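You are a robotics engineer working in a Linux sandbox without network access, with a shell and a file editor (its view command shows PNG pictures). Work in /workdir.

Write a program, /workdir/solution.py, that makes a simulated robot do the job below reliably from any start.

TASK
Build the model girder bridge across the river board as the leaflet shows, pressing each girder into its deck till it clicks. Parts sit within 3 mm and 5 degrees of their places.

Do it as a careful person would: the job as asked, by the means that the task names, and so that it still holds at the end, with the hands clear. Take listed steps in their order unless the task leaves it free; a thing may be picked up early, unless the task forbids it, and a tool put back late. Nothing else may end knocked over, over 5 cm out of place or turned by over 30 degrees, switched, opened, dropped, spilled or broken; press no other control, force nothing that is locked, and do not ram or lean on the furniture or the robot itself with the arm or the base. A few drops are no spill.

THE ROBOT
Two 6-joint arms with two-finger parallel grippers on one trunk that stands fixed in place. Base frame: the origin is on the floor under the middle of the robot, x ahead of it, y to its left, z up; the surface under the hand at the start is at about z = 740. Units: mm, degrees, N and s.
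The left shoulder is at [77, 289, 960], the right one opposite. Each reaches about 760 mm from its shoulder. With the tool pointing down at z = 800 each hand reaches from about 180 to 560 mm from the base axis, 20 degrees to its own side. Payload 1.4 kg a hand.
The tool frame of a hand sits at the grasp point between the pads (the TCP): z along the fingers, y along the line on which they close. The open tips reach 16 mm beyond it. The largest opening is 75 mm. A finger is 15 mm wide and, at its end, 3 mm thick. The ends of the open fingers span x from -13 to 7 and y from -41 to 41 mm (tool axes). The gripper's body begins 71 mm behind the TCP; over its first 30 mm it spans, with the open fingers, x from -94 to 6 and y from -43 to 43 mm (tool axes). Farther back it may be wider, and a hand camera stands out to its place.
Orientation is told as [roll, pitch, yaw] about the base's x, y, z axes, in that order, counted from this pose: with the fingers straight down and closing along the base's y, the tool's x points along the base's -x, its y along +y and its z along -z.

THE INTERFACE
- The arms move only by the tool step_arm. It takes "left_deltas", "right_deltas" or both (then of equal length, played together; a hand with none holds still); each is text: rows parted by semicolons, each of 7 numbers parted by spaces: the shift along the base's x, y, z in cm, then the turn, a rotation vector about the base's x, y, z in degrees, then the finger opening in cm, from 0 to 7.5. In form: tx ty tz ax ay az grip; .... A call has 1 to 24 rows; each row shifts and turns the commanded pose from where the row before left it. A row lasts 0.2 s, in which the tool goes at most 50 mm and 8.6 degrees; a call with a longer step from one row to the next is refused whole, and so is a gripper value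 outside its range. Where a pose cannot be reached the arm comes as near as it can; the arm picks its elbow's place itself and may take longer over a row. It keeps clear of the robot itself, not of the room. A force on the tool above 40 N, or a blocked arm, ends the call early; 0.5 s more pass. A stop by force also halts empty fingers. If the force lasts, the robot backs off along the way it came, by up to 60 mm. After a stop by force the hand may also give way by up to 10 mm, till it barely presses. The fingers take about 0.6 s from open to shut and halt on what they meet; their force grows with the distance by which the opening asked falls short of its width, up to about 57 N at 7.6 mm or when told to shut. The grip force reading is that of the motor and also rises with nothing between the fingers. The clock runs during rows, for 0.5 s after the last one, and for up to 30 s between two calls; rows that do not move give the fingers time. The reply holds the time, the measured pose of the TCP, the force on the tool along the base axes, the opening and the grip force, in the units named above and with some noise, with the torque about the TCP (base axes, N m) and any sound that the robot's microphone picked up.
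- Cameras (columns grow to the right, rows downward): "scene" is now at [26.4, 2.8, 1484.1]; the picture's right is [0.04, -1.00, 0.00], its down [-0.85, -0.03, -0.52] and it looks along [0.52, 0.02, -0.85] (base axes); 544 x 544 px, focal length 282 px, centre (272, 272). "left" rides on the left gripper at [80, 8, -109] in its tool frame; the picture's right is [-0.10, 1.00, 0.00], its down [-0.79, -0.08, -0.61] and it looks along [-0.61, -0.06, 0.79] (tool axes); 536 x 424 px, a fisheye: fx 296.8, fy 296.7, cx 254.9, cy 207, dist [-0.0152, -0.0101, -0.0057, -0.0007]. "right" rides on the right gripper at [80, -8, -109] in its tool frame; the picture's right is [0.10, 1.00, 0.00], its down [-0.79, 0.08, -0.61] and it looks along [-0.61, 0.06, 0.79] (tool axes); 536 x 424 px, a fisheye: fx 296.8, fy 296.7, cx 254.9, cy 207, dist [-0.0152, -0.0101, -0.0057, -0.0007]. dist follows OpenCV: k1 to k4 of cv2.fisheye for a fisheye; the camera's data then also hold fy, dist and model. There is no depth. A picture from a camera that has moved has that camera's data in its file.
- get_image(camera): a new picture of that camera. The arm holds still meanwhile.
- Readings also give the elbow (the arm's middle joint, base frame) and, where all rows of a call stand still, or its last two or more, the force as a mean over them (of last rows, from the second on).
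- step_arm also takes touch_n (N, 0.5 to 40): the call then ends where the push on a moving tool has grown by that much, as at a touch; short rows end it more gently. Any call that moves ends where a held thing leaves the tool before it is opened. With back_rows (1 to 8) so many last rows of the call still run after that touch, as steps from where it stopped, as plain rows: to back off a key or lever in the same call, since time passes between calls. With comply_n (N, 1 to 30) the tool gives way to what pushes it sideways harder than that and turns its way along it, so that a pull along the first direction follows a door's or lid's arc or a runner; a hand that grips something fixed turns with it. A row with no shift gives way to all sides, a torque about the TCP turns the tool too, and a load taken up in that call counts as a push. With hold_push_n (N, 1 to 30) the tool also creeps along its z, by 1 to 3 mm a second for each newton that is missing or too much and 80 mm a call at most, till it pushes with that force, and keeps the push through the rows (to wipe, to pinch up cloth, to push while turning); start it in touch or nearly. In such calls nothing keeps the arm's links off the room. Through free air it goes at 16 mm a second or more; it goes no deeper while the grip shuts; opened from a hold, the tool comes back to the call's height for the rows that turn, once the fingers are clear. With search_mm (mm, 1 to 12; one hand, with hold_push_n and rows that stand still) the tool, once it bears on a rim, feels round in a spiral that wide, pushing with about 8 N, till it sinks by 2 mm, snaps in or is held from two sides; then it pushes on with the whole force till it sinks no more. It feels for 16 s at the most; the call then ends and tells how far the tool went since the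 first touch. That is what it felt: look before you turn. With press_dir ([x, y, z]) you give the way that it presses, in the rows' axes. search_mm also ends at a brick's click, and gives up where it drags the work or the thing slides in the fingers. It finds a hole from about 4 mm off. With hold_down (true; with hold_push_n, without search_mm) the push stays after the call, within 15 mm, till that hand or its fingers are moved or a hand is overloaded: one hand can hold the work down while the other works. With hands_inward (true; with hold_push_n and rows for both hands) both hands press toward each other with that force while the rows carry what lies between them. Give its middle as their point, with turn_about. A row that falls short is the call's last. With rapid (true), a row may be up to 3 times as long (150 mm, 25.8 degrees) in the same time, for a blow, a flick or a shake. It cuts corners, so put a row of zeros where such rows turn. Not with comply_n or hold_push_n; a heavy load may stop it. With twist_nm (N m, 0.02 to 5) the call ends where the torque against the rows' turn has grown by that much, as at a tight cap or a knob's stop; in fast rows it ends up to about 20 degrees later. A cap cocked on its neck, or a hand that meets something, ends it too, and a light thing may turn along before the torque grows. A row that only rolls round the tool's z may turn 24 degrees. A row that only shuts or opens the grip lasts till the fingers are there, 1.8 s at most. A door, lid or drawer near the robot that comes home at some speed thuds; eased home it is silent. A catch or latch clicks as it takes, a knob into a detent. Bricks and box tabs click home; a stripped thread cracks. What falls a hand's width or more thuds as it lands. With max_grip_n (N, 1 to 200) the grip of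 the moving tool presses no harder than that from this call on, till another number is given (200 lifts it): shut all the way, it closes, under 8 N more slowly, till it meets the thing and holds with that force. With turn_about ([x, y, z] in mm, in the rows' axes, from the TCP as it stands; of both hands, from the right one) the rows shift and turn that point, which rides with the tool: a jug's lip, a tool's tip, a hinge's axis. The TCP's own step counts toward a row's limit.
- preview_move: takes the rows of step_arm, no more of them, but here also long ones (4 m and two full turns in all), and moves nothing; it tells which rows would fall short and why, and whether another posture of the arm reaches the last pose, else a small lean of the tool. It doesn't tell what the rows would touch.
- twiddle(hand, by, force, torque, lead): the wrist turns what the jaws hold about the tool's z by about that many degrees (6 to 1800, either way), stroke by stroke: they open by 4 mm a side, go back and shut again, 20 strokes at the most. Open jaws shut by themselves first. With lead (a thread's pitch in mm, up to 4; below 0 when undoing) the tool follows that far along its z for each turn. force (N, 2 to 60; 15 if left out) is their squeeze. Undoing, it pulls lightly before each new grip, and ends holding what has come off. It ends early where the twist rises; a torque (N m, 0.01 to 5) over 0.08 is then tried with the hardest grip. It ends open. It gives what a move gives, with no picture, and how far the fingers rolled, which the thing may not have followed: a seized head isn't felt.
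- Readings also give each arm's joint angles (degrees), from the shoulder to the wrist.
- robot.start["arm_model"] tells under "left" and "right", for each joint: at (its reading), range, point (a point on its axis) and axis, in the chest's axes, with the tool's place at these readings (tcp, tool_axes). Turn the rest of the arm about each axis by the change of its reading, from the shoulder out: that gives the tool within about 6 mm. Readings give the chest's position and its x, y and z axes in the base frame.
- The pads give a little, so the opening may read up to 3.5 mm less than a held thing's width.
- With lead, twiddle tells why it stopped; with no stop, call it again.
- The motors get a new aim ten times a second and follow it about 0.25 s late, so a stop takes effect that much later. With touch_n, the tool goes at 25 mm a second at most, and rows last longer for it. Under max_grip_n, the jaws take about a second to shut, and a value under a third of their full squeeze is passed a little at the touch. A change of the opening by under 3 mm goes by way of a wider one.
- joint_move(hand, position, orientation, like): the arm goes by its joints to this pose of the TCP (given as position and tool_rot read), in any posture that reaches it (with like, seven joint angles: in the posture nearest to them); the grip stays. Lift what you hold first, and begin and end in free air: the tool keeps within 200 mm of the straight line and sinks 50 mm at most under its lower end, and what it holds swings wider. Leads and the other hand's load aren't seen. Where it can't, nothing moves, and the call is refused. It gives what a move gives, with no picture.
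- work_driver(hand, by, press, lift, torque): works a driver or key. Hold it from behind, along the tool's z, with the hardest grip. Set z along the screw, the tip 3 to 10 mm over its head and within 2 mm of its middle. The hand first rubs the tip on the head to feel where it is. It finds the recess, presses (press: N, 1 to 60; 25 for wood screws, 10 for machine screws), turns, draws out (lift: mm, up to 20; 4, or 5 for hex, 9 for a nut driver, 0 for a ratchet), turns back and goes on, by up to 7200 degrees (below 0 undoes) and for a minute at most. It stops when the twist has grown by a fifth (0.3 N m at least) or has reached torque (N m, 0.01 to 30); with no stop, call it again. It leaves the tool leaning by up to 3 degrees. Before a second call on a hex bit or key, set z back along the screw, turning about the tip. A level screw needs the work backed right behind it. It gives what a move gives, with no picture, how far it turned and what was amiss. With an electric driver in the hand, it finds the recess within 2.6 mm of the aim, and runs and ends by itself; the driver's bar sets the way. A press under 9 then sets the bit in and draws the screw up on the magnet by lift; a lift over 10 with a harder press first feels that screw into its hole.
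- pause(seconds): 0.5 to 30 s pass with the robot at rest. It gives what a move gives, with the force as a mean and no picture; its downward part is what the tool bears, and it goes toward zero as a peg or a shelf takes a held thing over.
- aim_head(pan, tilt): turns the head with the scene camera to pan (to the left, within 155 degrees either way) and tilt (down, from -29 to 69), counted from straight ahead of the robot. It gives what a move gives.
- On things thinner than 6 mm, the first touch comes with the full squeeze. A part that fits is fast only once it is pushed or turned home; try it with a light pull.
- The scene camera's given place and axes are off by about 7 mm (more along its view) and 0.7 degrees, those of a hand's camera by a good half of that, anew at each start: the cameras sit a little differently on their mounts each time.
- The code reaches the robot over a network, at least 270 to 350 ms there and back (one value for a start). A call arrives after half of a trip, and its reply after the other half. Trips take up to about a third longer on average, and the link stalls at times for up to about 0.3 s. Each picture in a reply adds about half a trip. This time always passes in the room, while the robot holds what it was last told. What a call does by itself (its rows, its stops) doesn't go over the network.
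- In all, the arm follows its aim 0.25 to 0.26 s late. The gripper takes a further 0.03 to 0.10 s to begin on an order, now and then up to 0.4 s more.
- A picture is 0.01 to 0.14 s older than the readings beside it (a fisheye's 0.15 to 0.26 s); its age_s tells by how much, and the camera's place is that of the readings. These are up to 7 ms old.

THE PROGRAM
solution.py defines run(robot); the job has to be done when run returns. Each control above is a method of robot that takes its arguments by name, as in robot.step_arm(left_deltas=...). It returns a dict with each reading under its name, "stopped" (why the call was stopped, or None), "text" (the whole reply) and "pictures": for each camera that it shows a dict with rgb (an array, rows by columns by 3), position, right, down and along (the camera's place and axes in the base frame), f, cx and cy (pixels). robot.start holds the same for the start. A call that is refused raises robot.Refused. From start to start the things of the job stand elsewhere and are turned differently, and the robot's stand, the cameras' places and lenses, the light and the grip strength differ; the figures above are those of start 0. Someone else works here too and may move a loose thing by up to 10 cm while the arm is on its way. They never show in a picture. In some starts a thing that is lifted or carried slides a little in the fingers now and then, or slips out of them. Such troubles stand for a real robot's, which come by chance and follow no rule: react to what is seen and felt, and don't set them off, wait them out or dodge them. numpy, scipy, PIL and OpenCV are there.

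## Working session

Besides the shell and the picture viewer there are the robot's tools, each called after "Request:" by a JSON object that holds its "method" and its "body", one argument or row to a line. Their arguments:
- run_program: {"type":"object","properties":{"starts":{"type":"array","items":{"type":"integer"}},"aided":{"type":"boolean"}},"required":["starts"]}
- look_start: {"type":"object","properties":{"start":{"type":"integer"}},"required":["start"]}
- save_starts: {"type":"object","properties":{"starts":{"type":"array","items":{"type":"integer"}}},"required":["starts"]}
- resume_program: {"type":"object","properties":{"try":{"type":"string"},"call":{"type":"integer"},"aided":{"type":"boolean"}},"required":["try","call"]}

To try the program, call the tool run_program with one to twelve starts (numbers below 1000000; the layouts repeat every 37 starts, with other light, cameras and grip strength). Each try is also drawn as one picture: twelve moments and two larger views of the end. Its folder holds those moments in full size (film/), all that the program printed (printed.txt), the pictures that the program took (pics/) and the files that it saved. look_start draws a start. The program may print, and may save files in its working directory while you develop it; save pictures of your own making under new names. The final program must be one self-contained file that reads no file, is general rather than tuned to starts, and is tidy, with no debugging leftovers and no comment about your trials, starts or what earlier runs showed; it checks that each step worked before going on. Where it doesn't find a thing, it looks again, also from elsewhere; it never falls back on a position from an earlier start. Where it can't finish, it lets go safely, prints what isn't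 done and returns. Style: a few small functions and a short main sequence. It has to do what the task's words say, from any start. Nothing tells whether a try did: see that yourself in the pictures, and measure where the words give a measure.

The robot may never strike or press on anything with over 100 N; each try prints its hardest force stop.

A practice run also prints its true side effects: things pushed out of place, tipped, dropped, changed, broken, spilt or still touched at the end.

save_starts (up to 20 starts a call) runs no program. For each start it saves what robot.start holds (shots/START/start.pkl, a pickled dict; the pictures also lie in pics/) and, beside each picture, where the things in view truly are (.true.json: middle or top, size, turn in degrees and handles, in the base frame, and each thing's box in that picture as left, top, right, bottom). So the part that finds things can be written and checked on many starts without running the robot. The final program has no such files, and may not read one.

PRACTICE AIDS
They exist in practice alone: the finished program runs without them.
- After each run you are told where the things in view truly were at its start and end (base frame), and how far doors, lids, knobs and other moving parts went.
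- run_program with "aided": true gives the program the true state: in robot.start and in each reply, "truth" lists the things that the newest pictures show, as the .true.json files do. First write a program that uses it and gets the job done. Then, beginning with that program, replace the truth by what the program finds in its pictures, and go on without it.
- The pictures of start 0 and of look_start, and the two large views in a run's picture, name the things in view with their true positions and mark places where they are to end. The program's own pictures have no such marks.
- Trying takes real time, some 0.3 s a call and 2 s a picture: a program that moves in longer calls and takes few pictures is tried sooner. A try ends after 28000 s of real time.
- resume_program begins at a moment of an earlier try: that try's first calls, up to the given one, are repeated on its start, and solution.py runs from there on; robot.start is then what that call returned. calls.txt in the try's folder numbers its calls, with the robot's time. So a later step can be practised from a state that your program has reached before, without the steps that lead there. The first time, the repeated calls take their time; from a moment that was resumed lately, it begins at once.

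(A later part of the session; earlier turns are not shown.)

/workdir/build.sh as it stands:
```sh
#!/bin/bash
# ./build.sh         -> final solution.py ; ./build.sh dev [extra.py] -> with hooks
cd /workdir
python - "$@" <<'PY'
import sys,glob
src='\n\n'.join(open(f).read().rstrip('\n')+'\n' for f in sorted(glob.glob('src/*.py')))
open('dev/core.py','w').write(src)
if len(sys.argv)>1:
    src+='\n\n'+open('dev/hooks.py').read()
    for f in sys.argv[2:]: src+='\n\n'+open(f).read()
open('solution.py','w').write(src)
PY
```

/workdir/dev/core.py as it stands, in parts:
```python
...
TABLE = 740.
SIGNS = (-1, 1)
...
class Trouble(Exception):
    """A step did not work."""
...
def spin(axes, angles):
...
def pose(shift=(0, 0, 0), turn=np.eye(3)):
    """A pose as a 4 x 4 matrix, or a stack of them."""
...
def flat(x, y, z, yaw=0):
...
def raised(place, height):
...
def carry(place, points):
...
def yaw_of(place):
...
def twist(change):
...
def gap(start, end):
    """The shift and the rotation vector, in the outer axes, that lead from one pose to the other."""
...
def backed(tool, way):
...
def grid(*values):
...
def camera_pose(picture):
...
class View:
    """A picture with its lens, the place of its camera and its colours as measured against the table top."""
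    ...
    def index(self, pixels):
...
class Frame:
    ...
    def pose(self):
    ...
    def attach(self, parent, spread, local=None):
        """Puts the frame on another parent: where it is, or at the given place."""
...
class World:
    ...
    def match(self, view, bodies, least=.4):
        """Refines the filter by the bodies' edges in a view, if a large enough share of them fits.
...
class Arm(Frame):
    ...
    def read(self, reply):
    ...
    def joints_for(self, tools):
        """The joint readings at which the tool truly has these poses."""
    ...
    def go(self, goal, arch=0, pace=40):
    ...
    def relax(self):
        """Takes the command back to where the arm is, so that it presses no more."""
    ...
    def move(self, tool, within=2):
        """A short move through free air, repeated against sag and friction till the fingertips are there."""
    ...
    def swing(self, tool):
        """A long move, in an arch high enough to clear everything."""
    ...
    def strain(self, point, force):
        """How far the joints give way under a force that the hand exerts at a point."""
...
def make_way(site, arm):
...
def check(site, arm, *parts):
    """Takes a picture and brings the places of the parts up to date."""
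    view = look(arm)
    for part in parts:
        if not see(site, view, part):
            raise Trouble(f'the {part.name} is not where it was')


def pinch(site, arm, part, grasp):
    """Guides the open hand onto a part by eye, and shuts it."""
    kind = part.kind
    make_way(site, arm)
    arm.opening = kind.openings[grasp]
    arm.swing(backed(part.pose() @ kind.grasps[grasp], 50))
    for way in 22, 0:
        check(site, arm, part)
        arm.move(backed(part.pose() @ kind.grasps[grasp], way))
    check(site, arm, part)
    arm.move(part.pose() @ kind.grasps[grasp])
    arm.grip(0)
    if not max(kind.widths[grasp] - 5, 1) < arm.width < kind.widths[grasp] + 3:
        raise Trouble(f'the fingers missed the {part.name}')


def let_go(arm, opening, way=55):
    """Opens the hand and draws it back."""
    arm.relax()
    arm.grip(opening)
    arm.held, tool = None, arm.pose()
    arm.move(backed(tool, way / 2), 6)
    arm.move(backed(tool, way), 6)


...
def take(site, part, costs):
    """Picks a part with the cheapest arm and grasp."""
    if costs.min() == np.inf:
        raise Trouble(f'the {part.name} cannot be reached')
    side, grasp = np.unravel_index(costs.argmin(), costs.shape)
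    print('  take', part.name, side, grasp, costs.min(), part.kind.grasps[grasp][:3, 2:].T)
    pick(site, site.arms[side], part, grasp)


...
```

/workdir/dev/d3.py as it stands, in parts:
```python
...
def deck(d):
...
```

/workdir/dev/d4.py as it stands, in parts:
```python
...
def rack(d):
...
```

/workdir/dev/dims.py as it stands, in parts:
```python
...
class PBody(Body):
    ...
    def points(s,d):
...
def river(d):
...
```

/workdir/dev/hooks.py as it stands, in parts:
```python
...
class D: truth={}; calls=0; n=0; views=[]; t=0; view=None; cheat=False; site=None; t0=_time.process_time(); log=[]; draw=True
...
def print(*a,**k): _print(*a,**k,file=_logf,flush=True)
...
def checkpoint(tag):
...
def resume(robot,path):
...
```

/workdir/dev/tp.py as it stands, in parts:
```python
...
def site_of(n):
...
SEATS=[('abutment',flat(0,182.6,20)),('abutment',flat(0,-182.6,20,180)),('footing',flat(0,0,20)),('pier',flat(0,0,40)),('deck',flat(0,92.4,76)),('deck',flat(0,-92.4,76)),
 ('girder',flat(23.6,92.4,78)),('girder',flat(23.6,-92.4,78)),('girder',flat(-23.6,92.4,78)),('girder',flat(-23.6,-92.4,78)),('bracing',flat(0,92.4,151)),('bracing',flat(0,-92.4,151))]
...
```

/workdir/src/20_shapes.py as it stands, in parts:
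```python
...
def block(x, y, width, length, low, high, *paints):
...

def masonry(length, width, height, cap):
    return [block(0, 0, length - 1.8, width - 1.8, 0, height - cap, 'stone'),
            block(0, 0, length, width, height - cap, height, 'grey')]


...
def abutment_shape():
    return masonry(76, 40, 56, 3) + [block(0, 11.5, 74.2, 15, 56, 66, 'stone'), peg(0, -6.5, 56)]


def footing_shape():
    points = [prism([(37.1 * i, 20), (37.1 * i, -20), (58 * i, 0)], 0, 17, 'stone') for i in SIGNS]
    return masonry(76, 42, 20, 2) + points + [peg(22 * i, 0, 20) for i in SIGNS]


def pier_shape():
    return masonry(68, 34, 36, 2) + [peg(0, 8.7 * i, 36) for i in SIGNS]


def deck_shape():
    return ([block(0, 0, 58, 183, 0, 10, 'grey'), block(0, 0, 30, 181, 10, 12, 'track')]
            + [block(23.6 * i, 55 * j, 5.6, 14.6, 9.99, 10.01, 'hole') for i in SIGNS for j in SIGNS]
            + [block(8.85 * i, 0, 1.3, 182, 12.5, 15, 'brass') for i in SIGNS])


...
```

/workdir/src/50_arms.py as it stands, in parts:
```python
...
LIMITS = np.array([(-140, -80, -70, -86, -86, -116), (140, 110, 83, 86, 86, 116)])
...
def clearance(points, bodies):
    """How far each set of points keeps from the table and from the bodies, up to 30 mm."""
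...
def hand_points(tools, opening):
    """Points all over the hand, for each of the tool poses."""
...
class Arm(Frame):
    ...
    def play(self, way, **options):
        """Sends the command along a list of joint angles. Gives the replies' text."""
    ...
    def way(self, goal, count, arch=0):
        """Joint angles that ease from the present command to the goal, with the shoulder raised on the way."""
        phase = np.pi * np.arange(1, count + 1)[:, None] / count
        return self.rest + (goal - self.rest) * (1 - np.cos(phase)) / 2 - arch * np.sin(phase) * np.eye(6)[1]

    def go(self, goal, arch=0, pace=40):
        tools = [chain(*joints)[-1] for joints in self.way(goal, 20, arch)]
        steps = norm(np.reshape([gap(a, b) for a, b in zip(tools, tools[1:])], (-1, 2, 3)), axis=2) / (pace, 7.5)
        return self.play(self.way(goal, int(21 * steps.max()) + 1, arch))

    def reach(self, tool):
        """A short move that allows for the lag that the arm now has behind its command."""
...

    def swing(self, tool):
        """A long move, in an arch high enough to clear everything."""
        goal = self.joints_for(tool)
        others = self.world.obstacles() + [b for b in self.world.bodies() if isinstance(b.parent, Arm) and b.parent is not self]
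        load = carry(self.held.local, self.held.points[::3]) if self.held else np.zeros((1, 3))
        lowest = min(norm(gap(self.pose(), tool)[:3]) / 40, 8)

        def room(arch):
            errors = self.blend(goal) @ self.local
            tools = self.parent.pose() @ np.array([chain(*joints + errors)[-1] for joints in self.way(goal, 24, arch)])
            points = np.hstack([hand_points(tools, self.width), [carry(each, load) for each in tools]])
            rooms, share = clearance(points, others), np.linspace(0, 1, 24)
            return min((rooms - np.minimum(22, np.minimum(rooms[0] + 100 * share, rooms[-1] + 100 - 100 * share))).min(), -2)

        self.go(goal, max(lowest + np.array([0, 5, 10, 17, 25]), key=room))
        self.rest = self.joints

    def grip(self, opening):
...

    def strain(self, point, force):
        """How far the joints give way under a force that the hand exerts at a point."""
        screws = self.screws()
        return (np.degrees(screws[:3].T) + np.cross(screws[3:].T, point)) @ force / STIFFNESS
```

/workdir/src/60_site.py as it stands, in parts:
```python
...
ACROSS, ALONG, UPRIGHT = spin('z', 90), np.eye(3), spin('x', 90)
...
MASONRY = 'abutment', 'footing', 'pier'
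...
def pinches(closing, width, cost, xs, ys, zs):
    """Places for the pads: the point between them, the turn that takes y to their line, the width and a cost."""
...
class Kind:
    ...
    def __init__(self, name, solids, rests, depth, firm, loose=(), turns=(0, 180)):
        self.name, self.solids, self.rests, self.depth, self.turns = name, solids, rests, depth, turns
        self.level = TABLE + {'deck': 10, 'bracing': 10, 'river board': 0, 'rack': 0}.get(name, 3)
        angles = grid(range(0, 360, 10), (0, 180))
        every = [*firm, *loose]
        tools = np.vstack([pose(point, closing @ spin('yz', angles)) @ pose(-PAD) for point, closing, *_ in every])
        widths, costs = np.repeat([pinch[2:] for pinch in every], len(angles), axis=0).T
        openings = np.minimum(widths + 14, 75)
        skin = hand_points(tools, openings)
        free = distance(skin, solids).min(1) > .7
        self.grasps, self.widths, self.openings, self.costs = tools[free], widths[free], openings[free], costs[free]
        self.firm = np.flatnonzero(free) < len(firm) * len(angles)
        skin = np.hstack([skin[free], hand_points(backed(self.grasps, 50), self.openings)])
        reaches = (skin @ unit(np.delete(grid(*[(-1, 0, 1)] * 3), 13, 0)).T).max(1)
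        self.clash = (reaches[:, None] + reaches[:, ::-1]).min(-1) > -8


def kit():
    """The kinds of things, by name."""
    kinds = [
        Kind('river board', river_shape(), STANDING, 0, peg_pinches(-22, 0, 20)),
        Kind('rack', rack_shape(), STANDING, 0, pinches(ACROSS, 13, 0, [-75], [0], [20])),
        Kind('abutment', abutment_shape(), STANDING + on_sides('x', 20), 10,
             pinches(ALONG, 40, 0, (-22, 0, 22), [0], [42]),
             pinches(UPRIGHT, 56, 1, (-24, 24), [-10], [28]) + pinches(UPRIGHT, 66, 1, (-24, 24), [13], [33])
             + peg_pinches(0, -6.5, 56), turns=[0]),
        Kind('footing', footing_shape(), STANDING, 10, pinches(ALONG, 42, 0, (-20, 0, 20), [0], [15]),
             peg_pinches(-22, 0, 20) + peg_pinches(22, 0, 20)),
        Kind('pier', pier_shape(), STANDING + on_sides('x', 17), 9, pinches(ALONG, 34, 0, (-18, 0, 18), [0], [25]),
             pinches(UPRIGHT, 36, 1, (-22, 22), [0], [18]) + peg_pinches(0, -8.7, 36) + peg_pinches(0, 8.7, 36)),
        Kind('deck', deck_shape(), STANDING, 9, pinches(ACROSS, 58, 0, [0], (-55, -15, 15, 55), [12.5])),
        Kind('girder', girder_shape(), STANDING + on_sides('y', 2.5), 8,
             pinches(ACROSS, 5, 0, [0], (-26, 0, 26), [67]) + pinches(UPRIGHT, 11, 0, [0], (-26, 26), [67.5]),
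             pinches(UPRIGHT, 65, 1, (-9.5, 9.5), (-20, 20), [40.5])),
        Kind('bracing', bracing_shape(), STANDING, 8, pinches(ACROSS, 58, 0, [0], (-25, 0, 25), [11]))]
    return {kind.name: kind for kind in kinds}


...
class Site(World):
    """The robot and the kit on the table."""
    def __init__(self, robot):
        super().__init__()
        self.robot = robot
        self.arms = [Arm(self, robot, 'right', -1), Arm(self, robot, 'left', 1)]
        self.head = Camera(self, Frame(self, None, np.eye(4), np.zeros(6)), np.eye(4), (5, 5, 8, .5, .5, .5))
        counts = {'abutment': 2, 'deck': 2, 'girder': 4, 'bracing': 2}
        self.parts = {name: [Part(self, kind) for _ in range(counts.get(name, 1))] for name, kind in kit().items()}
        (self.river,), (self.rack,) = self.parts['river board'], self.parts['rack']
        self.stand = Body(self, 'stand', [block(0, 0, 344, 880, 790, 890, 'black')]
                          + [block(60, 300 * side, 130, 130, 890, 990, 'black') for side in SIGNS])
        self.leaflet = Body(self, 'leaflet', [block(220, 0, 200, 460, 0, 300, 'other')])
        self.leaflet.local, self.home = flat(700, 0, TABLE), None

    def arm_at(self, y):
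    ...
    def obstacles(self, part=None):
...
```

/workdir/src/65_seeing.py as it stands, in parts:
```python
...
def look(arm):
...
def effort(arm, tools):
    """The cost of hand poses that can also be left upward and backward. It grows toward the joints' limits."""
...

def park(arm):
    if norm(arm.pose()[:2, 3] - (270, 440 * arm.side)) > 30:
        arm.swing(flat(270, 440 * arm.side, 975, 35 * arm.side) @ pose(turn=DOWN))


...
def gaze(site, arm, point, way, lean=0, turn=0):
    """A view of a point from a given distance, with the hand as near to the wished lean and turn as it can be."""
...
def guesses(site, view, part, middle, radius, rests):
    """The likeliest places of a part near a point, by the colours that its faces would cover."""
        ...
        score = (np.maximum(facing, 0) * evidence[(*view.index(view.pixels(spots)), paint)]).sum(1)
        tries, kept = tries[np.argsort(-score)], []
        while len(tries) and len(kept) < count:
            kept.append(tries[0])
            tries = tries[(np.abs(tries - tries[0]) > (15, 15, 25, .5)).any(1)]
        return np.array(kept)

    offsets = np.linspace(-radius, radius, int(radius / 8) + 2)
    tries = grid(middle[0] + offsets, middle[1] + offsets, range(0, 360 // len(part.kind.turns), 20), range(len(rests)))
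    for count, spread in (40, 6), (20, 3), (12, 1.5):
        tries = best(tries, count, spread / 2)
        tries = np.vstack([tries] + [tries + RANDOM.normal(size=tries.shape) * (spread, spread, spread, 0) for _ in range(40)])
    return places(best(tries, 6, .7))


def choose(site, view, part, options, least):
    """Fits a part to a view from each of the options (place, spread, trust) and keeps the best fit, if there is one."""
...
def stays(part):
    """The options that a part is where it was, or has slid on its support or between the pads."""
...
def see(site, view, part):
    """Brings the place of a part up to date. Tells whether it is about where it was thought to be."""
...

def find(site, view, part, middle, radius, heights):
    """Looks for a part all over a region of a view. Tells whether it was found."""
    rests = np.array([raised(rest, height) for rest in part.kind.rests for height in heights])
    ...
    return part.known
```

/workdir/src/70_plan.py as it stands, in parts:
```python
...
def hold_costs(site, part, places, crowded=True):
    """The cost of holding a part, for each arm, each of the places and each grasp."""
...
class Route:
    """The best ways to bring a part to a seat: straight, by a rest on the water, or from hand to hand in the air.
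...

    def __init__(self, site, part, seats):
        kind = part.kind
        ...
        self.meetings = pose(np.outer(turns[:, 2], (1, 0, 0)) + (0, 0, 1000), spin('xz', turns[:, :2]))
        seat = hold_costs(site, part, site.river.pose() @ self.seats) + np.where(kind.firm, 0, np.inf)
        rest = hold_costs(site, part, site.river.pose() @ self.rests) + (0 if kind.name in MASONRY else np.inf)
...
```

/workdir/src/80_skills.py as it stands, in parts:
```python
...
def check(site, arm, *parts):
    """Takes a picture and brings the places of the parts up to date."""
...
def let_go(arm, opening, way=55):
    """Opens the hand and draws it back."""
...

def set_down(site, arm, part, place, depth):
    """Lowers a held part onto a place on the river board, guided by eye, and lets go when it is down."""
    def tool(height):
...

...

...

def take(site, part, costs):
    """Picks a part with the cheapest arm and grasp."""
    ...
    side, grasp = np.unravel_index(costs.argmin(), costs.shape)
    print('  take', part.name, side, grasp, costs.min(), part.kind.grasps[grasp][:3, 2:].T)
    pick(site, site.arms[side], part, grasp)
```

View /workdir/v/a.png

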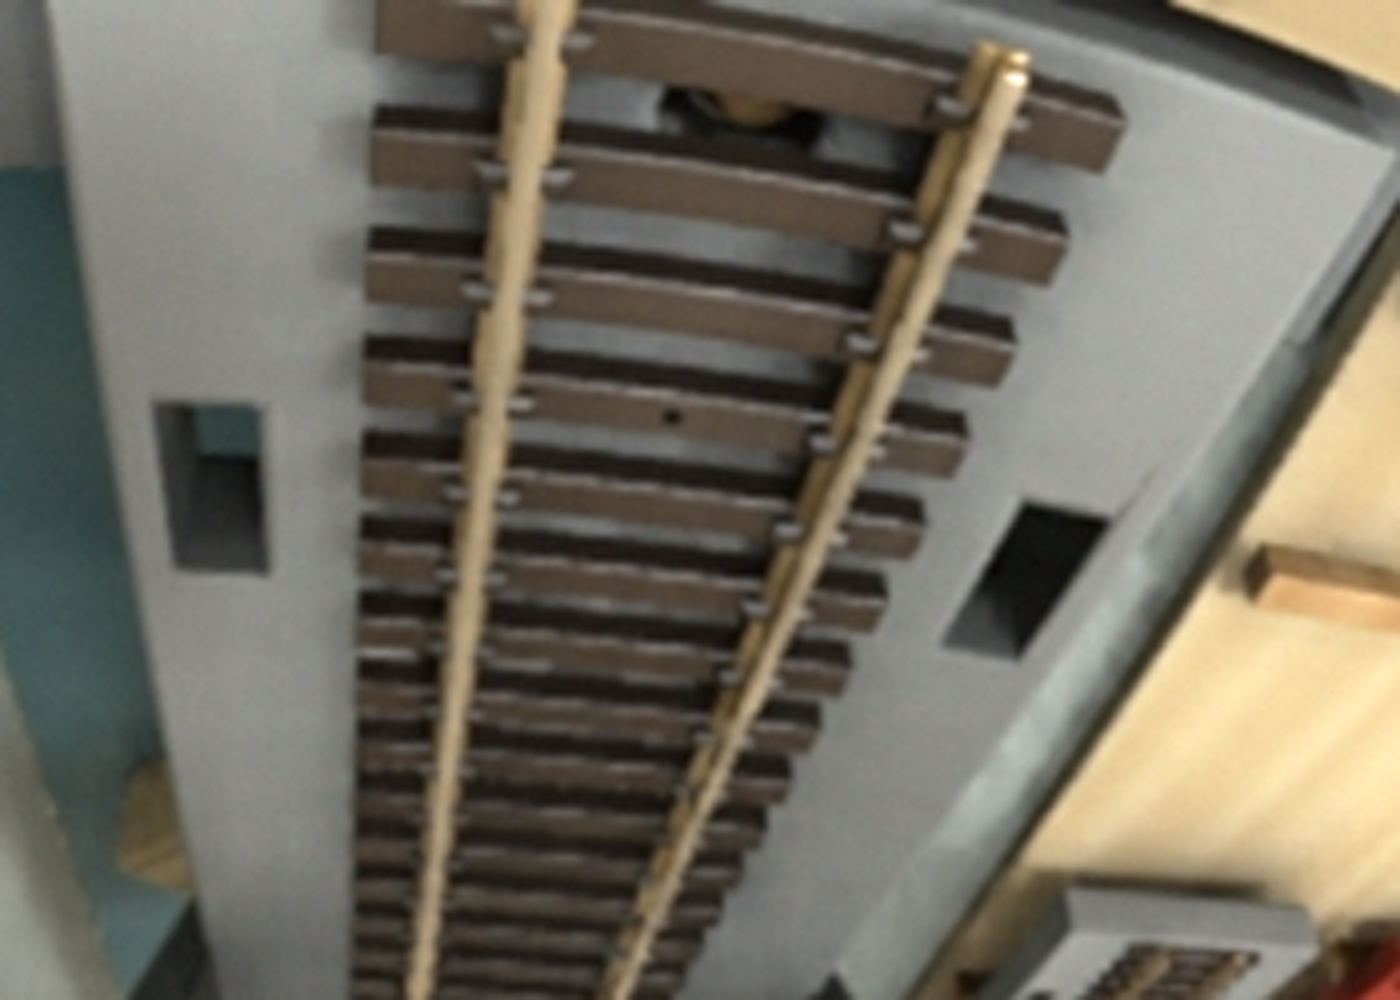

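```bash
cd /workdir; python - <<'E'
s=open('src/20_shapes.py').read()
s=s.replace("block(0, 0, 30, 181, 10, 12, 'track')","block(0, 0, 30.2, 178, 10, 12, 'track')").replace("block(23.6 * i, 55 * j, 5.6, 14.6,","block(23.5 * i, 55 * j, 5.8, 14.8,").replace("block(8.85 * i, 0, 1.3, 182, 12.5, 15,","block(8.7 * i, 0, 1.4, 182, 12, 15,")
s=s.replace("masonry(76, 42, 20, 2)","masonry(76, 42, 20, 3)").replace("masonry(68, 34, 36, 2)","masonry(68, 34, 36, 3)").replace("def masonry(length, width, height, cap):","def masonry(length, width, height):")
s=s.replace("""    return [block(0, 0, length - 1.8, width - 1.8, 0, height - cap, 'stone'),
            block(0, 0, length, width, height - cap, height, 'grey')]""","""    return [block(0, 0, length - 1.4, width - 2, 0, height - 3, 'stone'), block(0, 0, length, width, height - 3, height, 'grey')]""")
s=s.replace("masonry(76, 42, 20, 3)","masonry(76, 42, 20)").replace("masonry(68, 34, 36, 3)","masonry(68, 34, 36)").replace("masonry(76, 40, 56, 3)","masonry(76, 40, 56)").replace("37.1 * i","37.3 * i")
open('src/20_shapes.py','w').write(s)

s=open('src/80_skills.py').read()
a=s.index("def set_down("); b=s.index("def take(")
s=s[:a]+'''def set_down(site, arm, part, base, place, depth):
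    """Lowers a held part onto a place on a base, guided by eye, and lets go when it is down."""
    def tool(height):
        return base.pose() @ raised(place, height) @ inv(part.local)

    def miss():
        return gap(place, inv(base.pose()) @ part.pose())

    watched = dict.fromkeys([part, site.river, base])
    make_way(site, arm)
    arm.swing(tool(depth + 25))
    check(site, arm, *watched)
    for _ in range(8):
        arm.move(tool(depth + 9), 3)
        check(site, arm, *watched)
        for height in 6, 3.5, 1.5:
            arm.move(tool(depth + height), 99)
            print('   hover', height, miss())
        arm.go(arm.joints_for(tool(-4)), pace=3)
        check(site, arm, *watched)
        print('   down', miss(), arm.rest - arm.joints, arm.force)
        if miss()[2] < (2 if part.name != 'girder' else 6.5):
            break
        arm.relax()
    else:
        raise Trouble(f'the {part.name} does not go onto its place')
    if part.name == 'girder':
        for force in 3, 6, 9, 12, 16, 20:
            arm.go(arm.joints_for(tool(0)) + arm.strain(part.pose()[:3, 3], (0, 0, -force)), pace=5)
            check(site, arm, *watched)
            print('   press', force, miss(), arm.rest - arm.joints, arm.force)
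    part.attach(site.river, 1)
    let_go(arm, part.kind.openings[part.grasp])
    check(site, arm, site.river, part)
    print('   left', miss())


def bring(site, part, base, seats):
    """Brings a part to one of the seats on a base."""
    route = Route(site, part, base, seats)
    while not part.seated:
        arm = part.parent
        if not isinstance(arm, Arm):
            take(site, part, hold_costs(site, part, part.pose()[None])[:, 0] + route.onward)
            continue
        options = route.options[site.arms.index(arm), :, part.grasp]
        place = np.vstack([route.seats, route.rests, route.meetings])[options.argmin()]
        print('  route', options.argmin(), options.min())
        if options.argmin() < len(route.seats):
            set_down(site, arm, part, base, place, part.kind.depth)
            part.attach(site.river, .2, inv(site.river.pose()) @ base.pose() @ place)
            part.seated = True
        elif options.argmin() < len(route.seats) + len(route.rests):
            set_down(site, arm, part, site.river, place, 0)
            part.attach(None, 1)
        else:
            arm.swing(place @ inv(part.local))
            check(site, arm, part)
            costs = hold_costs(site, part, part.pose()[None], False)[:, 0] + route.onward + route.clash[part.grasp]
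            costs[site.arms.index(arm)] = np.inf
            take(site, part, costs)


'''+s[b:]
s=s.replace("print('  take', part.name, side, grasp, costs.min(), part.kind.grasps[grasp][:3, 2:].T)","print('  take', part.name, side, grasp, costs.min().round(1), *part.kind.grasps[grasp][:3, 1:].T)")
open('src/80_skills.py','w').write(s)
s=open('src/70_plan.py').read()
s=s.replace("def __init__(self, site, part, seats):","def __init__(self, site, part, base, seats):").replace("hold_costs(site, part, site.river.pose() @ self.seats)","hold_costs(site, part, base.pose() @ self.seats)")
open('src/70_plan.py','w').write(s)
E
cat > dev/t3.py <<'E'
def trial(robot):
    site=resume(robot,'/workdir/runs/017_start18/ck_d.pkl')
    P=site.parts; decks=sorted(P['deck'],key=lambda d:d.local[1,3])
    for d in decks: d.local=flat(0,d.local[1,3],76)
    bring(site,P['girder'][0],decks[0],[flat(23.5,0,2)]); checkpoint('g0')
E
./build.sh dev dev/t3.py
```

```text
(no output)
```

Request:
{"method": "resume_program", "body": {
  "try": "017_start18",
  "call": 324,
  "aided": true
}}

```text
start 18: the program crashed; ended at 598 s after 0 calls; force stops 0; side effects: none; picture: runs/018_start18/film.png
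truly, at the start (base frame, mm): river board middle [488.0, -24.0, 755.0], turned -90.0 degrees; stone abutment middle [452.0, 248.0, 779.0], turned 91.0 degrees; stone abutment middle [523.0, 480.0, 773.0], turned 140.0 degrees; pointed pier footing middle [275.0, 410.0, 754.0], turned 113.0 degrees; stone pier middle [494.0, 368.0, 768.0], turned -107.0 degrees; top bracing middle [264.0, -98.0, 757.0], turned -86.0 degrees; top bracing middle [255.0, 52.0, 757.0], turned -86.0 degrees; bridge deck middle [352.0, -126.0, 760.0], turned -86.0 degrees; bridge deck middle [339.0, 90.0, 760.0], turned -86.0 degrees; lattice girder middle [347.0, -399.0, 787.0], turned -85.0 degrees; lattice girder middle [397.0, -395.0, 787.0], turned -85.0 degrees; lattice girder middle [447.0, -391.0, 787.0], turned -85.0 degrees; lattice girder middle [497.0, -387.0, 787.0], turned -85.0 degrees; masonry board middle [389.0, 308.0, 743.0], turned -87.0 degrees; deck board middle [303.0, -21.0, 746.0], turned -86.0 degrees; girder board middle [422.0, -393.0, 750.0], turned -85.0 degrees
truly, at the end (base frame, mm): river board middle [488.0, -24.0, 755.0], turned -90.0 degrees; stone abutment middle [489.0, 158.0, 793.0], turned 90.0 degrees; stone abutment middle [496.0, -119.0, 793.0], turned -4.0 degrees; pointed pier footing middle [488.0, -24.0, 774.0], turned -91.0 degrees; stone pier middle [489.0, -25.0, 802.0], turned -91.0 degrees; top bracing middle [265.0, -98.0, 757.0], turned -86.0 degrees; top bracing middle [255.0, 52.0, 757.0], turned -86.0 degrees; bridge deck middle [366.0, -116.0, 760.0], turned -88.0 degrees; bridge deck middle [489.0, 67.0, 823.0], turned -90.0 degrees; lattice girder middle [347.0, -399.0, 787.0], turned -85.0 degrees; lattice girder middle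 [397.0, -395.0, 787.0], turned -85.0 degrees; lattice girder middle [447.0, -391.0, 787.0], turned -85.0 degrees; lattice girder middle [497.0, -387.0, 787.0], turned -85.0 degrees; deck board middle [303.0, -20.0, 746.0], turned -86.0 degrees; masonry board middle [389.0, 308.0, 743.0], turned -87.0 degrees; girder board middle [422.0, -393.0, 750.0], turned -85.0 degrees
calls 0 t 0 cpu 0
Traceback (most recent call last):
  File "solution.py", line 1263, in run
    try: (globals().get('trial') or _run)(robot)
         ~~~~~~~~~~~~~~~~~~~~~~~~~~~~~~~~^^^^^^^
  File "solution.py", line 1271, in trial
    site=resume(robot,'/workdir/runs/017_start18/ck_d.pkl')
  File "solution.py", line 1254, in resume
    keep=robot.start; robot.start=_pk.load(open(_os.path.dirname(path)+'/start.pkl','rb')); s=Site(robot); robot.start=keep
                                                                                              ~~~~^^^^^^^
  File "solution.py", line 1245, in _si
    def _si(s,robot): _sinit(s,robot); D.site=s
                      ~~~~~~^^^^^^^^^
  File "solution.py", line 821, in __init__
    self.arms = [Arm(self, robot, 'right', -1), Arm(self, robot, 'left', 1)]
                                                ~~~^^^^^^^^^^^^^^^^^^^^^^^^
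  File "solution.py", line 622, in __init__
    self.bracket = inv(self.foot @ chain(*self.joints)[-1]) @ camera_pose(robot.start['pictures'][name])
                                                                          ~~~~~~~~~~~~~~~~~~~~~~~^^^^^^
KeyError: 'left'
```

```bash
cd /workdir; grep -v '  move\|river board ok\|deck ok' runs/018_start18/log.txt | cut -c1-170
```

```text
(no output)
```

```bash
cd /workdir; cat > src/70_plan.py <<'E'
# ---------------------------------------------------------------- planning

def hold_costs(site, part, places):
    """The cost of holding a part, for each arm, each of the places and each grasp."""
    tools = places[:, None] @ part.kind.grasps
    costs = np.array([effort(arm, tools) for arm in site.arms])
    able = costs.min(0) < np.inf
    openings = np.broadcast_to(part.kind.openings, able.shape)[able]
    for way in 0, 40:
        room = clearance(hand_points(backed(tools[able], way), openings), site.obstacles(part))
        costs[:, able] += np.where(room > 0, 5 * np.exp(-np.abs(room) / 4), np.inf)
    return costs


def meeting_costs(site, part, places):
    """The same for a handover, where each wrist should keep to its own side."""
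    wrists = backed(places[:, None] @ part.kind.grasps, 170)[..., 1, 3]
    return hold_costs(site, part, places) + [np.maximum(90 - arm.side * wrists, 0) / 8 for arm in site.arms]


class Route:
    """The best ways to bring a part to its seat: straight, by a rest on the water, or from hand to hand.

    For each arm and grasp, `options` has the cost of the remaining way by each stop, and `onward` the least of them.
    """

    def __init__(self, site, part, base, seat):
        kind, river = part.kind, site.river.pose()
        seats = np.array([seat @ flat(0, 0, 0, turn) for turn in kind.turns])
        rests = np.array([flat(-20, y, 20, yaw) for y, yaw in grid((-90, 90), range(0, 360, 30))])[:24 * (kind.name in MASONRY)]
        turns = grid((0, -90, 90), range(0, 360, 30))
        meetings = pose((max(river[0, 3] - 150, 340), 0, 890), spin('yz', turns)) @ pose(-part.points.mean(0))
        self.stops = [(what, place) for what, places in (('seat', seats), ('rest', rests), ('meeting', meetings)) for place in places]
        seat = hold_costs(site, part, base.pose() @ seats) + np.where(kind.firm, 0, np.inf)
        rest = hold_costs(site, part, river @ rests)
        meeting = meeting_costs(site, part, meetings) + np.abs(turns[:, :1]) / 30
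        self.onward = seat.min(1) + kind.costs
        for _ in range(2):
            retake = (rest + self.onward[:, None]).min((0, 2))[:, None]
            takeover = [[(kind.clash[:, cost < np.inf] + cost[cost < np.inf]).min(1, initial=np.inf) for cost in costs]
                        for costs in (meeting + self.onward[:, None])[::-1]]
            self.options = np.hstack([seat, rest + retake + 10, meeting + takeover + 12])
            self.onward = self.options.min(1) + kind.costs
E
cat > src/80_skills.py <<'E'
# ---------------------------------------------------------------- taking and placing

def check(site, arm, *parts, wary=False):
    """Takes a picture and brings the places of the parts up to date. If wary, it also looks round for loose ones."""
    if arm.held and not arm.grips(arm.held):
        raise Trouble(f'the {arm.held.name} slipped out of the fingers')
    view = look(arm)
    for part in parts:
        before = part.pose()
        if wary and not part.parent:
            find(site, view, part, middle_of(part), 110)
        if not see(site, view, part) or (norm(gap(before, part.pose())[:3]) > 20 and not isinstance(part.parent, Arm)):
            raise Trouble(f'the {part.name} is not where it was')


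def pinch(site, arm, part, grasp):
    """Guides the open hand onto a part by eye, and shuts it."""
    kind, part.grasp = part.kind, grasp
    make_way(site, arm)
    arm.opening = kind.openings[grasp]
    arm.swing(backed(part.pose() @ kind.grasps[grasp], 50))
    check(site, arm, *[site.rack] * (part.parent is site.rack), part, wary=True)
    for way in 22, 0:
        arm.move(backed(part.pose() @ kind.grasps[grasp], way))
        check(site, arm, part)
    arm.move(part.pose() @ kind.grasps[grasp])
    arm.grip(0)
    if not arm.grips(part):
        raise Trouble(f'the fingers missed the {part.name}')


def let_go(arm):
    """Opens the hand and draws it back."""
    arm.relax()
    arm.grip(arm.width + 16)
    arm.held = None
    arm.slide(backed(arm.pose(), 55))


def pick(site, part, costs):
    """Takes a part from where it lies, or from the other hand, with the cheapest arm and grasp."""
    if costs.min() == np.inf:
        raise Trouble(f'the {part.name} cannot be reached')
    side, grasp = np.unravel_index(costs.argmin(), costs.shape)
    arm, giver = site.arms[side], part.parent
    print('  take', part.name, side, grasp, costs.min().round(1), *part.kind.grasps[grasp][:3, 1:].T)
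    pinch(site, arm, part, grasp)
    part.attach(arm, 1.5)
    arm.held = part
    if isinstance(giver, Arm):
        let_go(giver)
        park(giver)
    else:
        arm.slide(raised(arm.pose(), part.kind.lift))
    check(site, arm, part)


def press(site, arm, part, tool):
    for force in 3, 6, 9, 12, 16, 20:
        text = arm.go(arm.joints_for(tool) + arm.strain(part.pose()[:3, 3], (0, 0, -force)), pace=5)
        print('   press', force, gap(tool, arm.pose()), arm.rest - arm.joints, arm.force)


def set_down(site, arm, part, base, place, depth):
    """Lowers a held part onto a place on a base, guided by eye, and lets go when it is down."""
    def tool(height):
        return base.pose() @ raised(place, height) @ inv(part.local)

    def miss():
        return gap(place, inv(base.pose()) @ part.pose())

    watched = dict.fromkeys([part, site.river, base])
    make_way(site, arm)
    arm.swing(tool(depth + part.kind.lift))
    check(site, arm, *watched, wary=True)
    for _ in range(8):
        arm.slide(tool(depth + 9))
        check(site, arm, *watched)
        for height in 6, 3.5, 1.5:
            arm.move(tool(depth + height), 99)
        print('   hover', miss())
        arm.go(arm.joints_for(tool(-4)), pace=3)
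        check(site, arm, *watched)
        print('   down', miss(), arm.rest - arm.joints, arm.force)
        if miss()[2] < (2.5 if part.name != 'girder' else 6.5):
            break
        arm.relax()
    else:
        raise Trouble(f'the {part.name} does not go onto its place')
    if part.name == 'girder':
        press(site, arm, part, tool(0))
        check(site, arm, *watched)
        print('   pressed', miss())
    part.attach(site.river, 1)
    let_go(arm)
    check(site, arm, site.river, part)
    print('   left', miss())
    if norm(miss()[:3]) > 3 or norm(miss()[3:]) > 3:
        raise Trouble(f'the {part.name} does not sit right')


def install(site, name, base, seat):
    """Brings the handiest part of a kind to a seat on a base."""
    parts = [part for part in site.parts[name] if not part.seated]
    search(site, parts)
    route = Route(site, parts[0], base, seat)
    part = min(parts, key=lambda part: -1 if isinstance(part.parent, Arm) else
               (hold_costs(site, part, part.pose()[None])[:, 0] + route.onward).min())
    site.part = part
    while not part.seated:
        arm = part.parent
        if not isinstance(arm, Arm):
            pick(site, part, hold_costs(site, part, part.pose()[None])[:, 0] + route.onward)
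            continue
        side = site.arms.index(arm)
        what, place = route.stops[route.options[side, :, part.grasp].argmin()]
        print('  route', what, route.options[side, :, part.grasp].min())
        if what == 'seat':
            set_down(site, arm, part, base, place, part.kind.depth)
            part.attach(site.river, .2, inv(site.river.pose()) @ base.pose() @ place)
            part.seated = True
        elif what == 'rest':
            set_down(site, arm, part, site.river, place, 0)
            part.attach(None, 1)
        else:
            make_way(site, arm)
            arm.swing(place @ inv(part.local))
            check(site, arm, part)
            costs = meeting_costs(site, part, part.pose()[None])[:, 0] + route.onward + part.kind.clash[part.grasp]
            costs[side] = np.inf
            pick(site, part, costs)
    return part


def recover(site):
    """Brings the hands clear after a mishap, and marks the part in work as lost unless a hand still holds it."""
    part = site.part
    for arm in site.arms:
        if arm.held and arm.grips(part):
            arm.relax()
            arm.slide(raised(arm.pose(), 30))
        elif not parked(arm):
            let_go(arm)
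    if part.parent is site.rack:
        site.rack.known = False
        search(site, [site.rack])
        if see(site, gaze_at(site, part), part):
            return
    if not any(arm.held for arm in site.arms):
        part.attach(None, 0)
        part.known = False


def build(site, jobs):
    """Does the jobs of one step of the leaflet, trying again after mishaps. Gives the parts in the jobs' order."""
    placed, waiting = {}, list(range(len(jobs)))
    for _ in range(len(jobs) + 10):
        try:
            placed[waiting[0]] = install(site, *jobs[waiting[0]])
            waiting.pop(0)
        except Trouble as trouble:
            print(f'Trying again: {trouble}.')
            recover(site)
            if not any(arm.held for arm in site.arms):
                waiting.append(waiting.pop(0))
        if not waiting:
            return [placed[number] for number in range(len(jobs))]
    raise Trouble(f'the {jobs[waiting[0]][0]} could not be put in place')
E
cat > src/90_job.py <<'E'
# ---------------------------------------------------------------- the job

def get_bearings(site):
    """Measures where each camera sits on its hand, finds the river board, and learns each arm's errors from it."""
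    for arm in site.arms:
        site.match(View(site.robot.start['pictures'][arm.name], arm.camera), [arm.hand], .2)
    for arm in site.arms:
        park(arm)
    for pan, tilt in (0, 55), (15, 50), (-15, 60):
        site.robot.aim_head(pan=pan, tilt=tilt)
        picture = site.robot.get_image(camera='scene')['pictures']['scene']
        site.head.parent.local = camera_pose(picture)
        if find(site, View(picture, site.head), site.river, (550, 0), 200):
            break
    else:
        raise Trouble('the river board was not found')
    site.leaflet.local = pose(site.river.pose()[:3, 3])
    for arm in site.arms:
        for y, way, lean, turn in (40, 330, 10, 0), (150, 220, 10, -50), (150, 220, 10, 50), (90, 200, 40, 0):
            see(site, gaze(site, arm, carry(site.river.pose(), (0, y * arm.side, 20)), way, lean, turn), site.river)
    site.home = site.river.pose()


def survey(site):
    """Finds all loose parts, starting on the side of the river board where the kit keeps their kind."""
    for x, girder in zip((-75, -25, 25, 75), site.parts['girder']):
        girder.attach(site.rack, (.5, 2, .3, .2, 1.5, .3), flat(x, 0, 7))
        girder.known = True
    for names, x, y in (['rack'], -100, -370), (['deck', 'bracing'], -200, 0), (MASONRY, -130, 370):
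        parts = [part for name in names for part in site.parts[name]]
        for part in parts:
            part.local = site.home @ pose((x, y, 0))
        search(site, parts)


def draw_river(site):
    """Draws the river board by a peg to where the hands can work on the bridge."""
    river = site.part = site.river
    goal = max(550, site.home[0, 3] - 70)
    if river.pose()[0, 3] < goal + 10:
        return
    places = np.array([river.pose(), pose((goal - river.pose()[0, 3], 0, 0)) @ river.pose()])
    costs = hold_costs(site, river, places[:1])[:, 0] + [effort(arm, places[1] @ river.kind.grasps) for arm in site.arms]
    costs += 5 * np.abs(river.kind.grasps[:, 0, 1]) + 3 * river.kind.grasps[:, 2, 2]
    side, grasp = np.unravel_index(costs.argmin(), costs.shape)
    arm = site.arms[side]
    print('  pull', side, costs.min(), *river.kind.grasps[grasp][:3, 1:].T)
    pinch(site, arm, river, grasp)
    start = arm.pose()
    for _ in range(16):
        before, left = arm.pose(), river.pose()[0, 3] - goal
        if left < 3:
            break
        arm.reach(pose((before[0, 3] - start[0, 3] - min(left, 12), 0, 0)) @ start)
        river.local = pose(gap(before, arm.pose())[:3] * (1, 1, 0)) @ river.local
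        check(site, arm, river)
        print('   pulled', river.pose()[:3, 3], yaw_of(river.pose()), arm.rest - arm.joints, arm.force, arm.width)
    let_go(arm)


def run(robot):
    site = Site(robot)
    get_bearings(site)
    draw_river(site)
    survey(site)
    river = site.river
    build(site, [('abutment', river, flat(0, -182.6, 20, 180)), ('abutment', river, flat(0, 182.6, 20)), ('footing', river, flat(0, 0, 20))])
    build(site, [('pier', river, flat(0, 0, 40))])
    decks = build(site, [('deck', river, flat(0, 92.2 * sign, 76)) for sign in SIGNS])
    for x in 23.5, -23.5:
        build(site, [('girder', deck, flat(x * np.sign(deck.local[0, 0]), 0, 2)) for deck in decks])
    build(site, [('bracing', deck, flat(0, 0, 75)) for deck in decks])
    for arm in site.arms:
        park(arm)
E
python - <<'E'
s=open('src/65_seeing.py').read()
a=s.index("def find(")
s=s[:a]+'''def find(site, view, part, middle, radius):
    """Looks for a part all over a region of a view. Tells whether it was found."""
    board = part in (site.river, site.rack)
    heights = [part.kind.level] + [TABLE + 20] * (site.river.known and not board and
                                                  norm(site.river.pose()[:2, 3] - middle[:2]) < 240)
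    rests = np.array([raised(rest, height) for rest in part.kind.rests for height in heights])
    spread = (4, 4, .5, .1, .1, 2) if board else [4] * 6
    options = [(place, spread, .8) for place in guesses(site, view, part, middle, radius, rests)]
    return choose(site, view, part, options + stays(part) * part.known, .42)


def middle_of(part):
    return carry(part.pose(), part.points.mean(0))


def gaze_at(site, part):
    middle = middle_of(part)
    view = gaze(site, site.arm_at(middle[1]), middle, 150 + np.ptp(part.points[:, 1]) / 2, 15)
    see(site, view, site.river)
    return view


def search(site, parts):
    """Looks for the unknown ones among the parts, ever farther from where they should be, and each find again from near."""
    missing = [part for part in parts if not part.known]
    spots = grid(range(260, 660, 95), range(-540, 620, 105))
    spots = missing and spots[np.argsort(norm(spots - middle_of(missing[0])[:2], axis=1))[:24]].tolist()
    for spot in spots:
        view = gaze(site, site.arm_at(spot[1]), np.r_[spot, TABLE + 10], 320)
        see(site, view, site.river)
        for part in missing:
            part.known = find(site, view, part, np.array(spot), 170)
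        for part in [part for part in missing if part.known]:
            view, part.known = gaze_at(site, part), False
            part.known = find(site, view, part, middle_of(part), 90)
        missing = [part for part in missing if not part.known]
        if not missing:
            return
    if missing:
        raise Trouble(f'the {missing[0].name} was not found')
'''
s=s.replace('''def park(arm):
    if norm(arm.pose()[:2, 3] - (270, 440 * arm.side)) > 30:
''','''def parked(arm):
    return norm(arm.pose()[:3, 3] - (270, 440 * arm.side, 975)) < 30


def park(arm):
    if not parked(arm):
''')
s=s.replace("range(0, 360 // len(part.kind.turns), 20)","range(-80, 360 // len(part.kind.turns) - 80, 20)")
open('src/65_seeing.py','w').write(s)

s=open('src/50_arms.py').read()
s=s.replace('''    def go(self, goal, arch=0, pace=40):
''','''    def go(self, goal, arch=0, pace=40):
        goal = np.clip(goal, *LIMITS)
''')
s=s.replace('''    def swing(''','''    def slide(self, tool):
        """A straight move through free air."""
        start, change = self.pose(), gap(self.pose(), tool)
        count = int(norm(change[:3]) / 12) + 1
        tools = [pose(start[:3, 3] + change[:3] * share, twist(change * share)[:3, :3] @ start[:3, :3])
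                 for share in np.arange(1, count + 1) / count]
        self.play(np.clip(self.joints_for(np.array(tools)) + self.rest - self.joints, *LIMITS))
        self.rest = self.joints

    def swing(''')
s=s.replace('''    def strain(''','''    def grips(self, part):
        width = part.kind.widths[part.grasp]
        return max(width - 5, 1) < self.width < width + 3

    def strain(''')
s=s.replace("self.rest + (goal - self.rest) * (1 - np.cos(phase)) / 2 - arch","self.rest + (goal - self.rest) * (1 - np.cos(phase)) / 2 - arch")
open('src/50_arms.py','w').write(s)

s=open('src/60_site.py').read()
s=s.replace("self.clash = (reaches[:, None] + reaches[:, ::-1]).min(-1) > -8","self.clash = np.where((reaches[:, None] + reaches[:, ::-1]).min(-1) > -8, np.inf, 0)")
s=s.replace("        self.level =","        self.lift = 90 if name == 'girder' else 25\n        self.level =")
s=s.replace("self.leaflet.local, self.home = flat(700, 0, TABLE), None","self.leaflet.local, self.home, self.part = flat(700, 0, TABLE), None, None")
s=s.replace("pinches(ACROSS, 13, 0, [-75], [0], [20])),","pinches(ACROSS, 13, 0, [-75], [0], [20]), turns=[0]),")
open('src/60_site.py','w').write(s)
s=open('src/90_job.py').read()
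s=s.replace("""        if find(site, View(picture, site.head), site.river, (550, 0), 200):
            break""","""        site.river.known = find(site, View(picture, site.head), site.river, (550, 0), 200)
        if site.river.known:
            break""")
open('src/90_job.py','w').write(s)
s=open('dev/hooks.py').read()
s+='''
_install=install
def install(site,name,base,seat):
    print('== install',name,seat[:3,3],'call',D.calls,'t',D.t,'cpu %.0f'%(_time.process_time()-D.t0)); return _install(site,name,base,seat)
'''
open('dev/hooks.py','w').write(s)
E
./build.sh dev; cd dev; cat > tr.py <<'E'
from tp import *
for n in (1,24,26,9):
    site,th=site_of(n); site.river.local[0,3]=max(550,site.river.local[0,3]-70); used={k:list(v) for k,v in site.parts.items()}; out=''
    for name,seat in SEATS:
        t=time.time(); ps=used[name]; r=Route(site,ps[0],site.river,seat)
        cs=[hold_costs(site,p,p.pose()[None])[:,0]+r.onward for p in ps]; k=int(np.argmin([c.min() for c in cs])); p=ps.pop(k); a,g=np.unravel_index(cs[k].argmin(),cs[k].shape)
        out+=' %s %.0f%s%s(%.0fs)'%(name[:3],cs[k].min(),'RL'[a],r.stops[r.options[a,:,g].argmin()][0][0],time.time()-t); p.attach(site.river,0,seat); p.known=True
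    print(n,out)
E
python tr.py
```

```text
1  abu 0Ls(2s) abu 11Lr(2s) foo 4Ls(3s) pie 2Ls(4s) dec infRs(1s) dec infRs(0s) gir 17Rm(1s) gir 22Rm(1s) gir infRs(1s) gir 8Rs(1s) bra 1Ls(0s) bra 27Rm(0s)
24  abu 0Ls(2s) abu 16Lr(2s) foo 3Ls(4s) pie 0Ls(4s) dec infRs(0s) dec infRs(0s) gir 18Rs(1s) gir 2Rs(1s) gir 19Rm(1s) gir 34Rm(1s) bra 7Ls(0s) bra 2Rs(0s)
26  abu 0Ls(2s) abu 10Lr(2s) foo 2Ls(4s) pie 0Ls(4s) dec 3Ls(0s) dec infRs(0s) gir 23Lm(1s) gir 2Rs(1s) gir 24Lm(1s) gir 1Rs(1s) bra 26Lm(0s) bra 4Ls(0s)
9  abu 0Ls(2s) abu 16Lr(2s) foo 6Ls(3s) pie 0Rs(4s) dec infRs(1s) dec infRs(0s) gir 19Rs(1s) gir 53Rm(1s) gir 11Rs(1s) gir 28Rm(1s) bra 7Rs(0s) bra 27Rm(0s)
```

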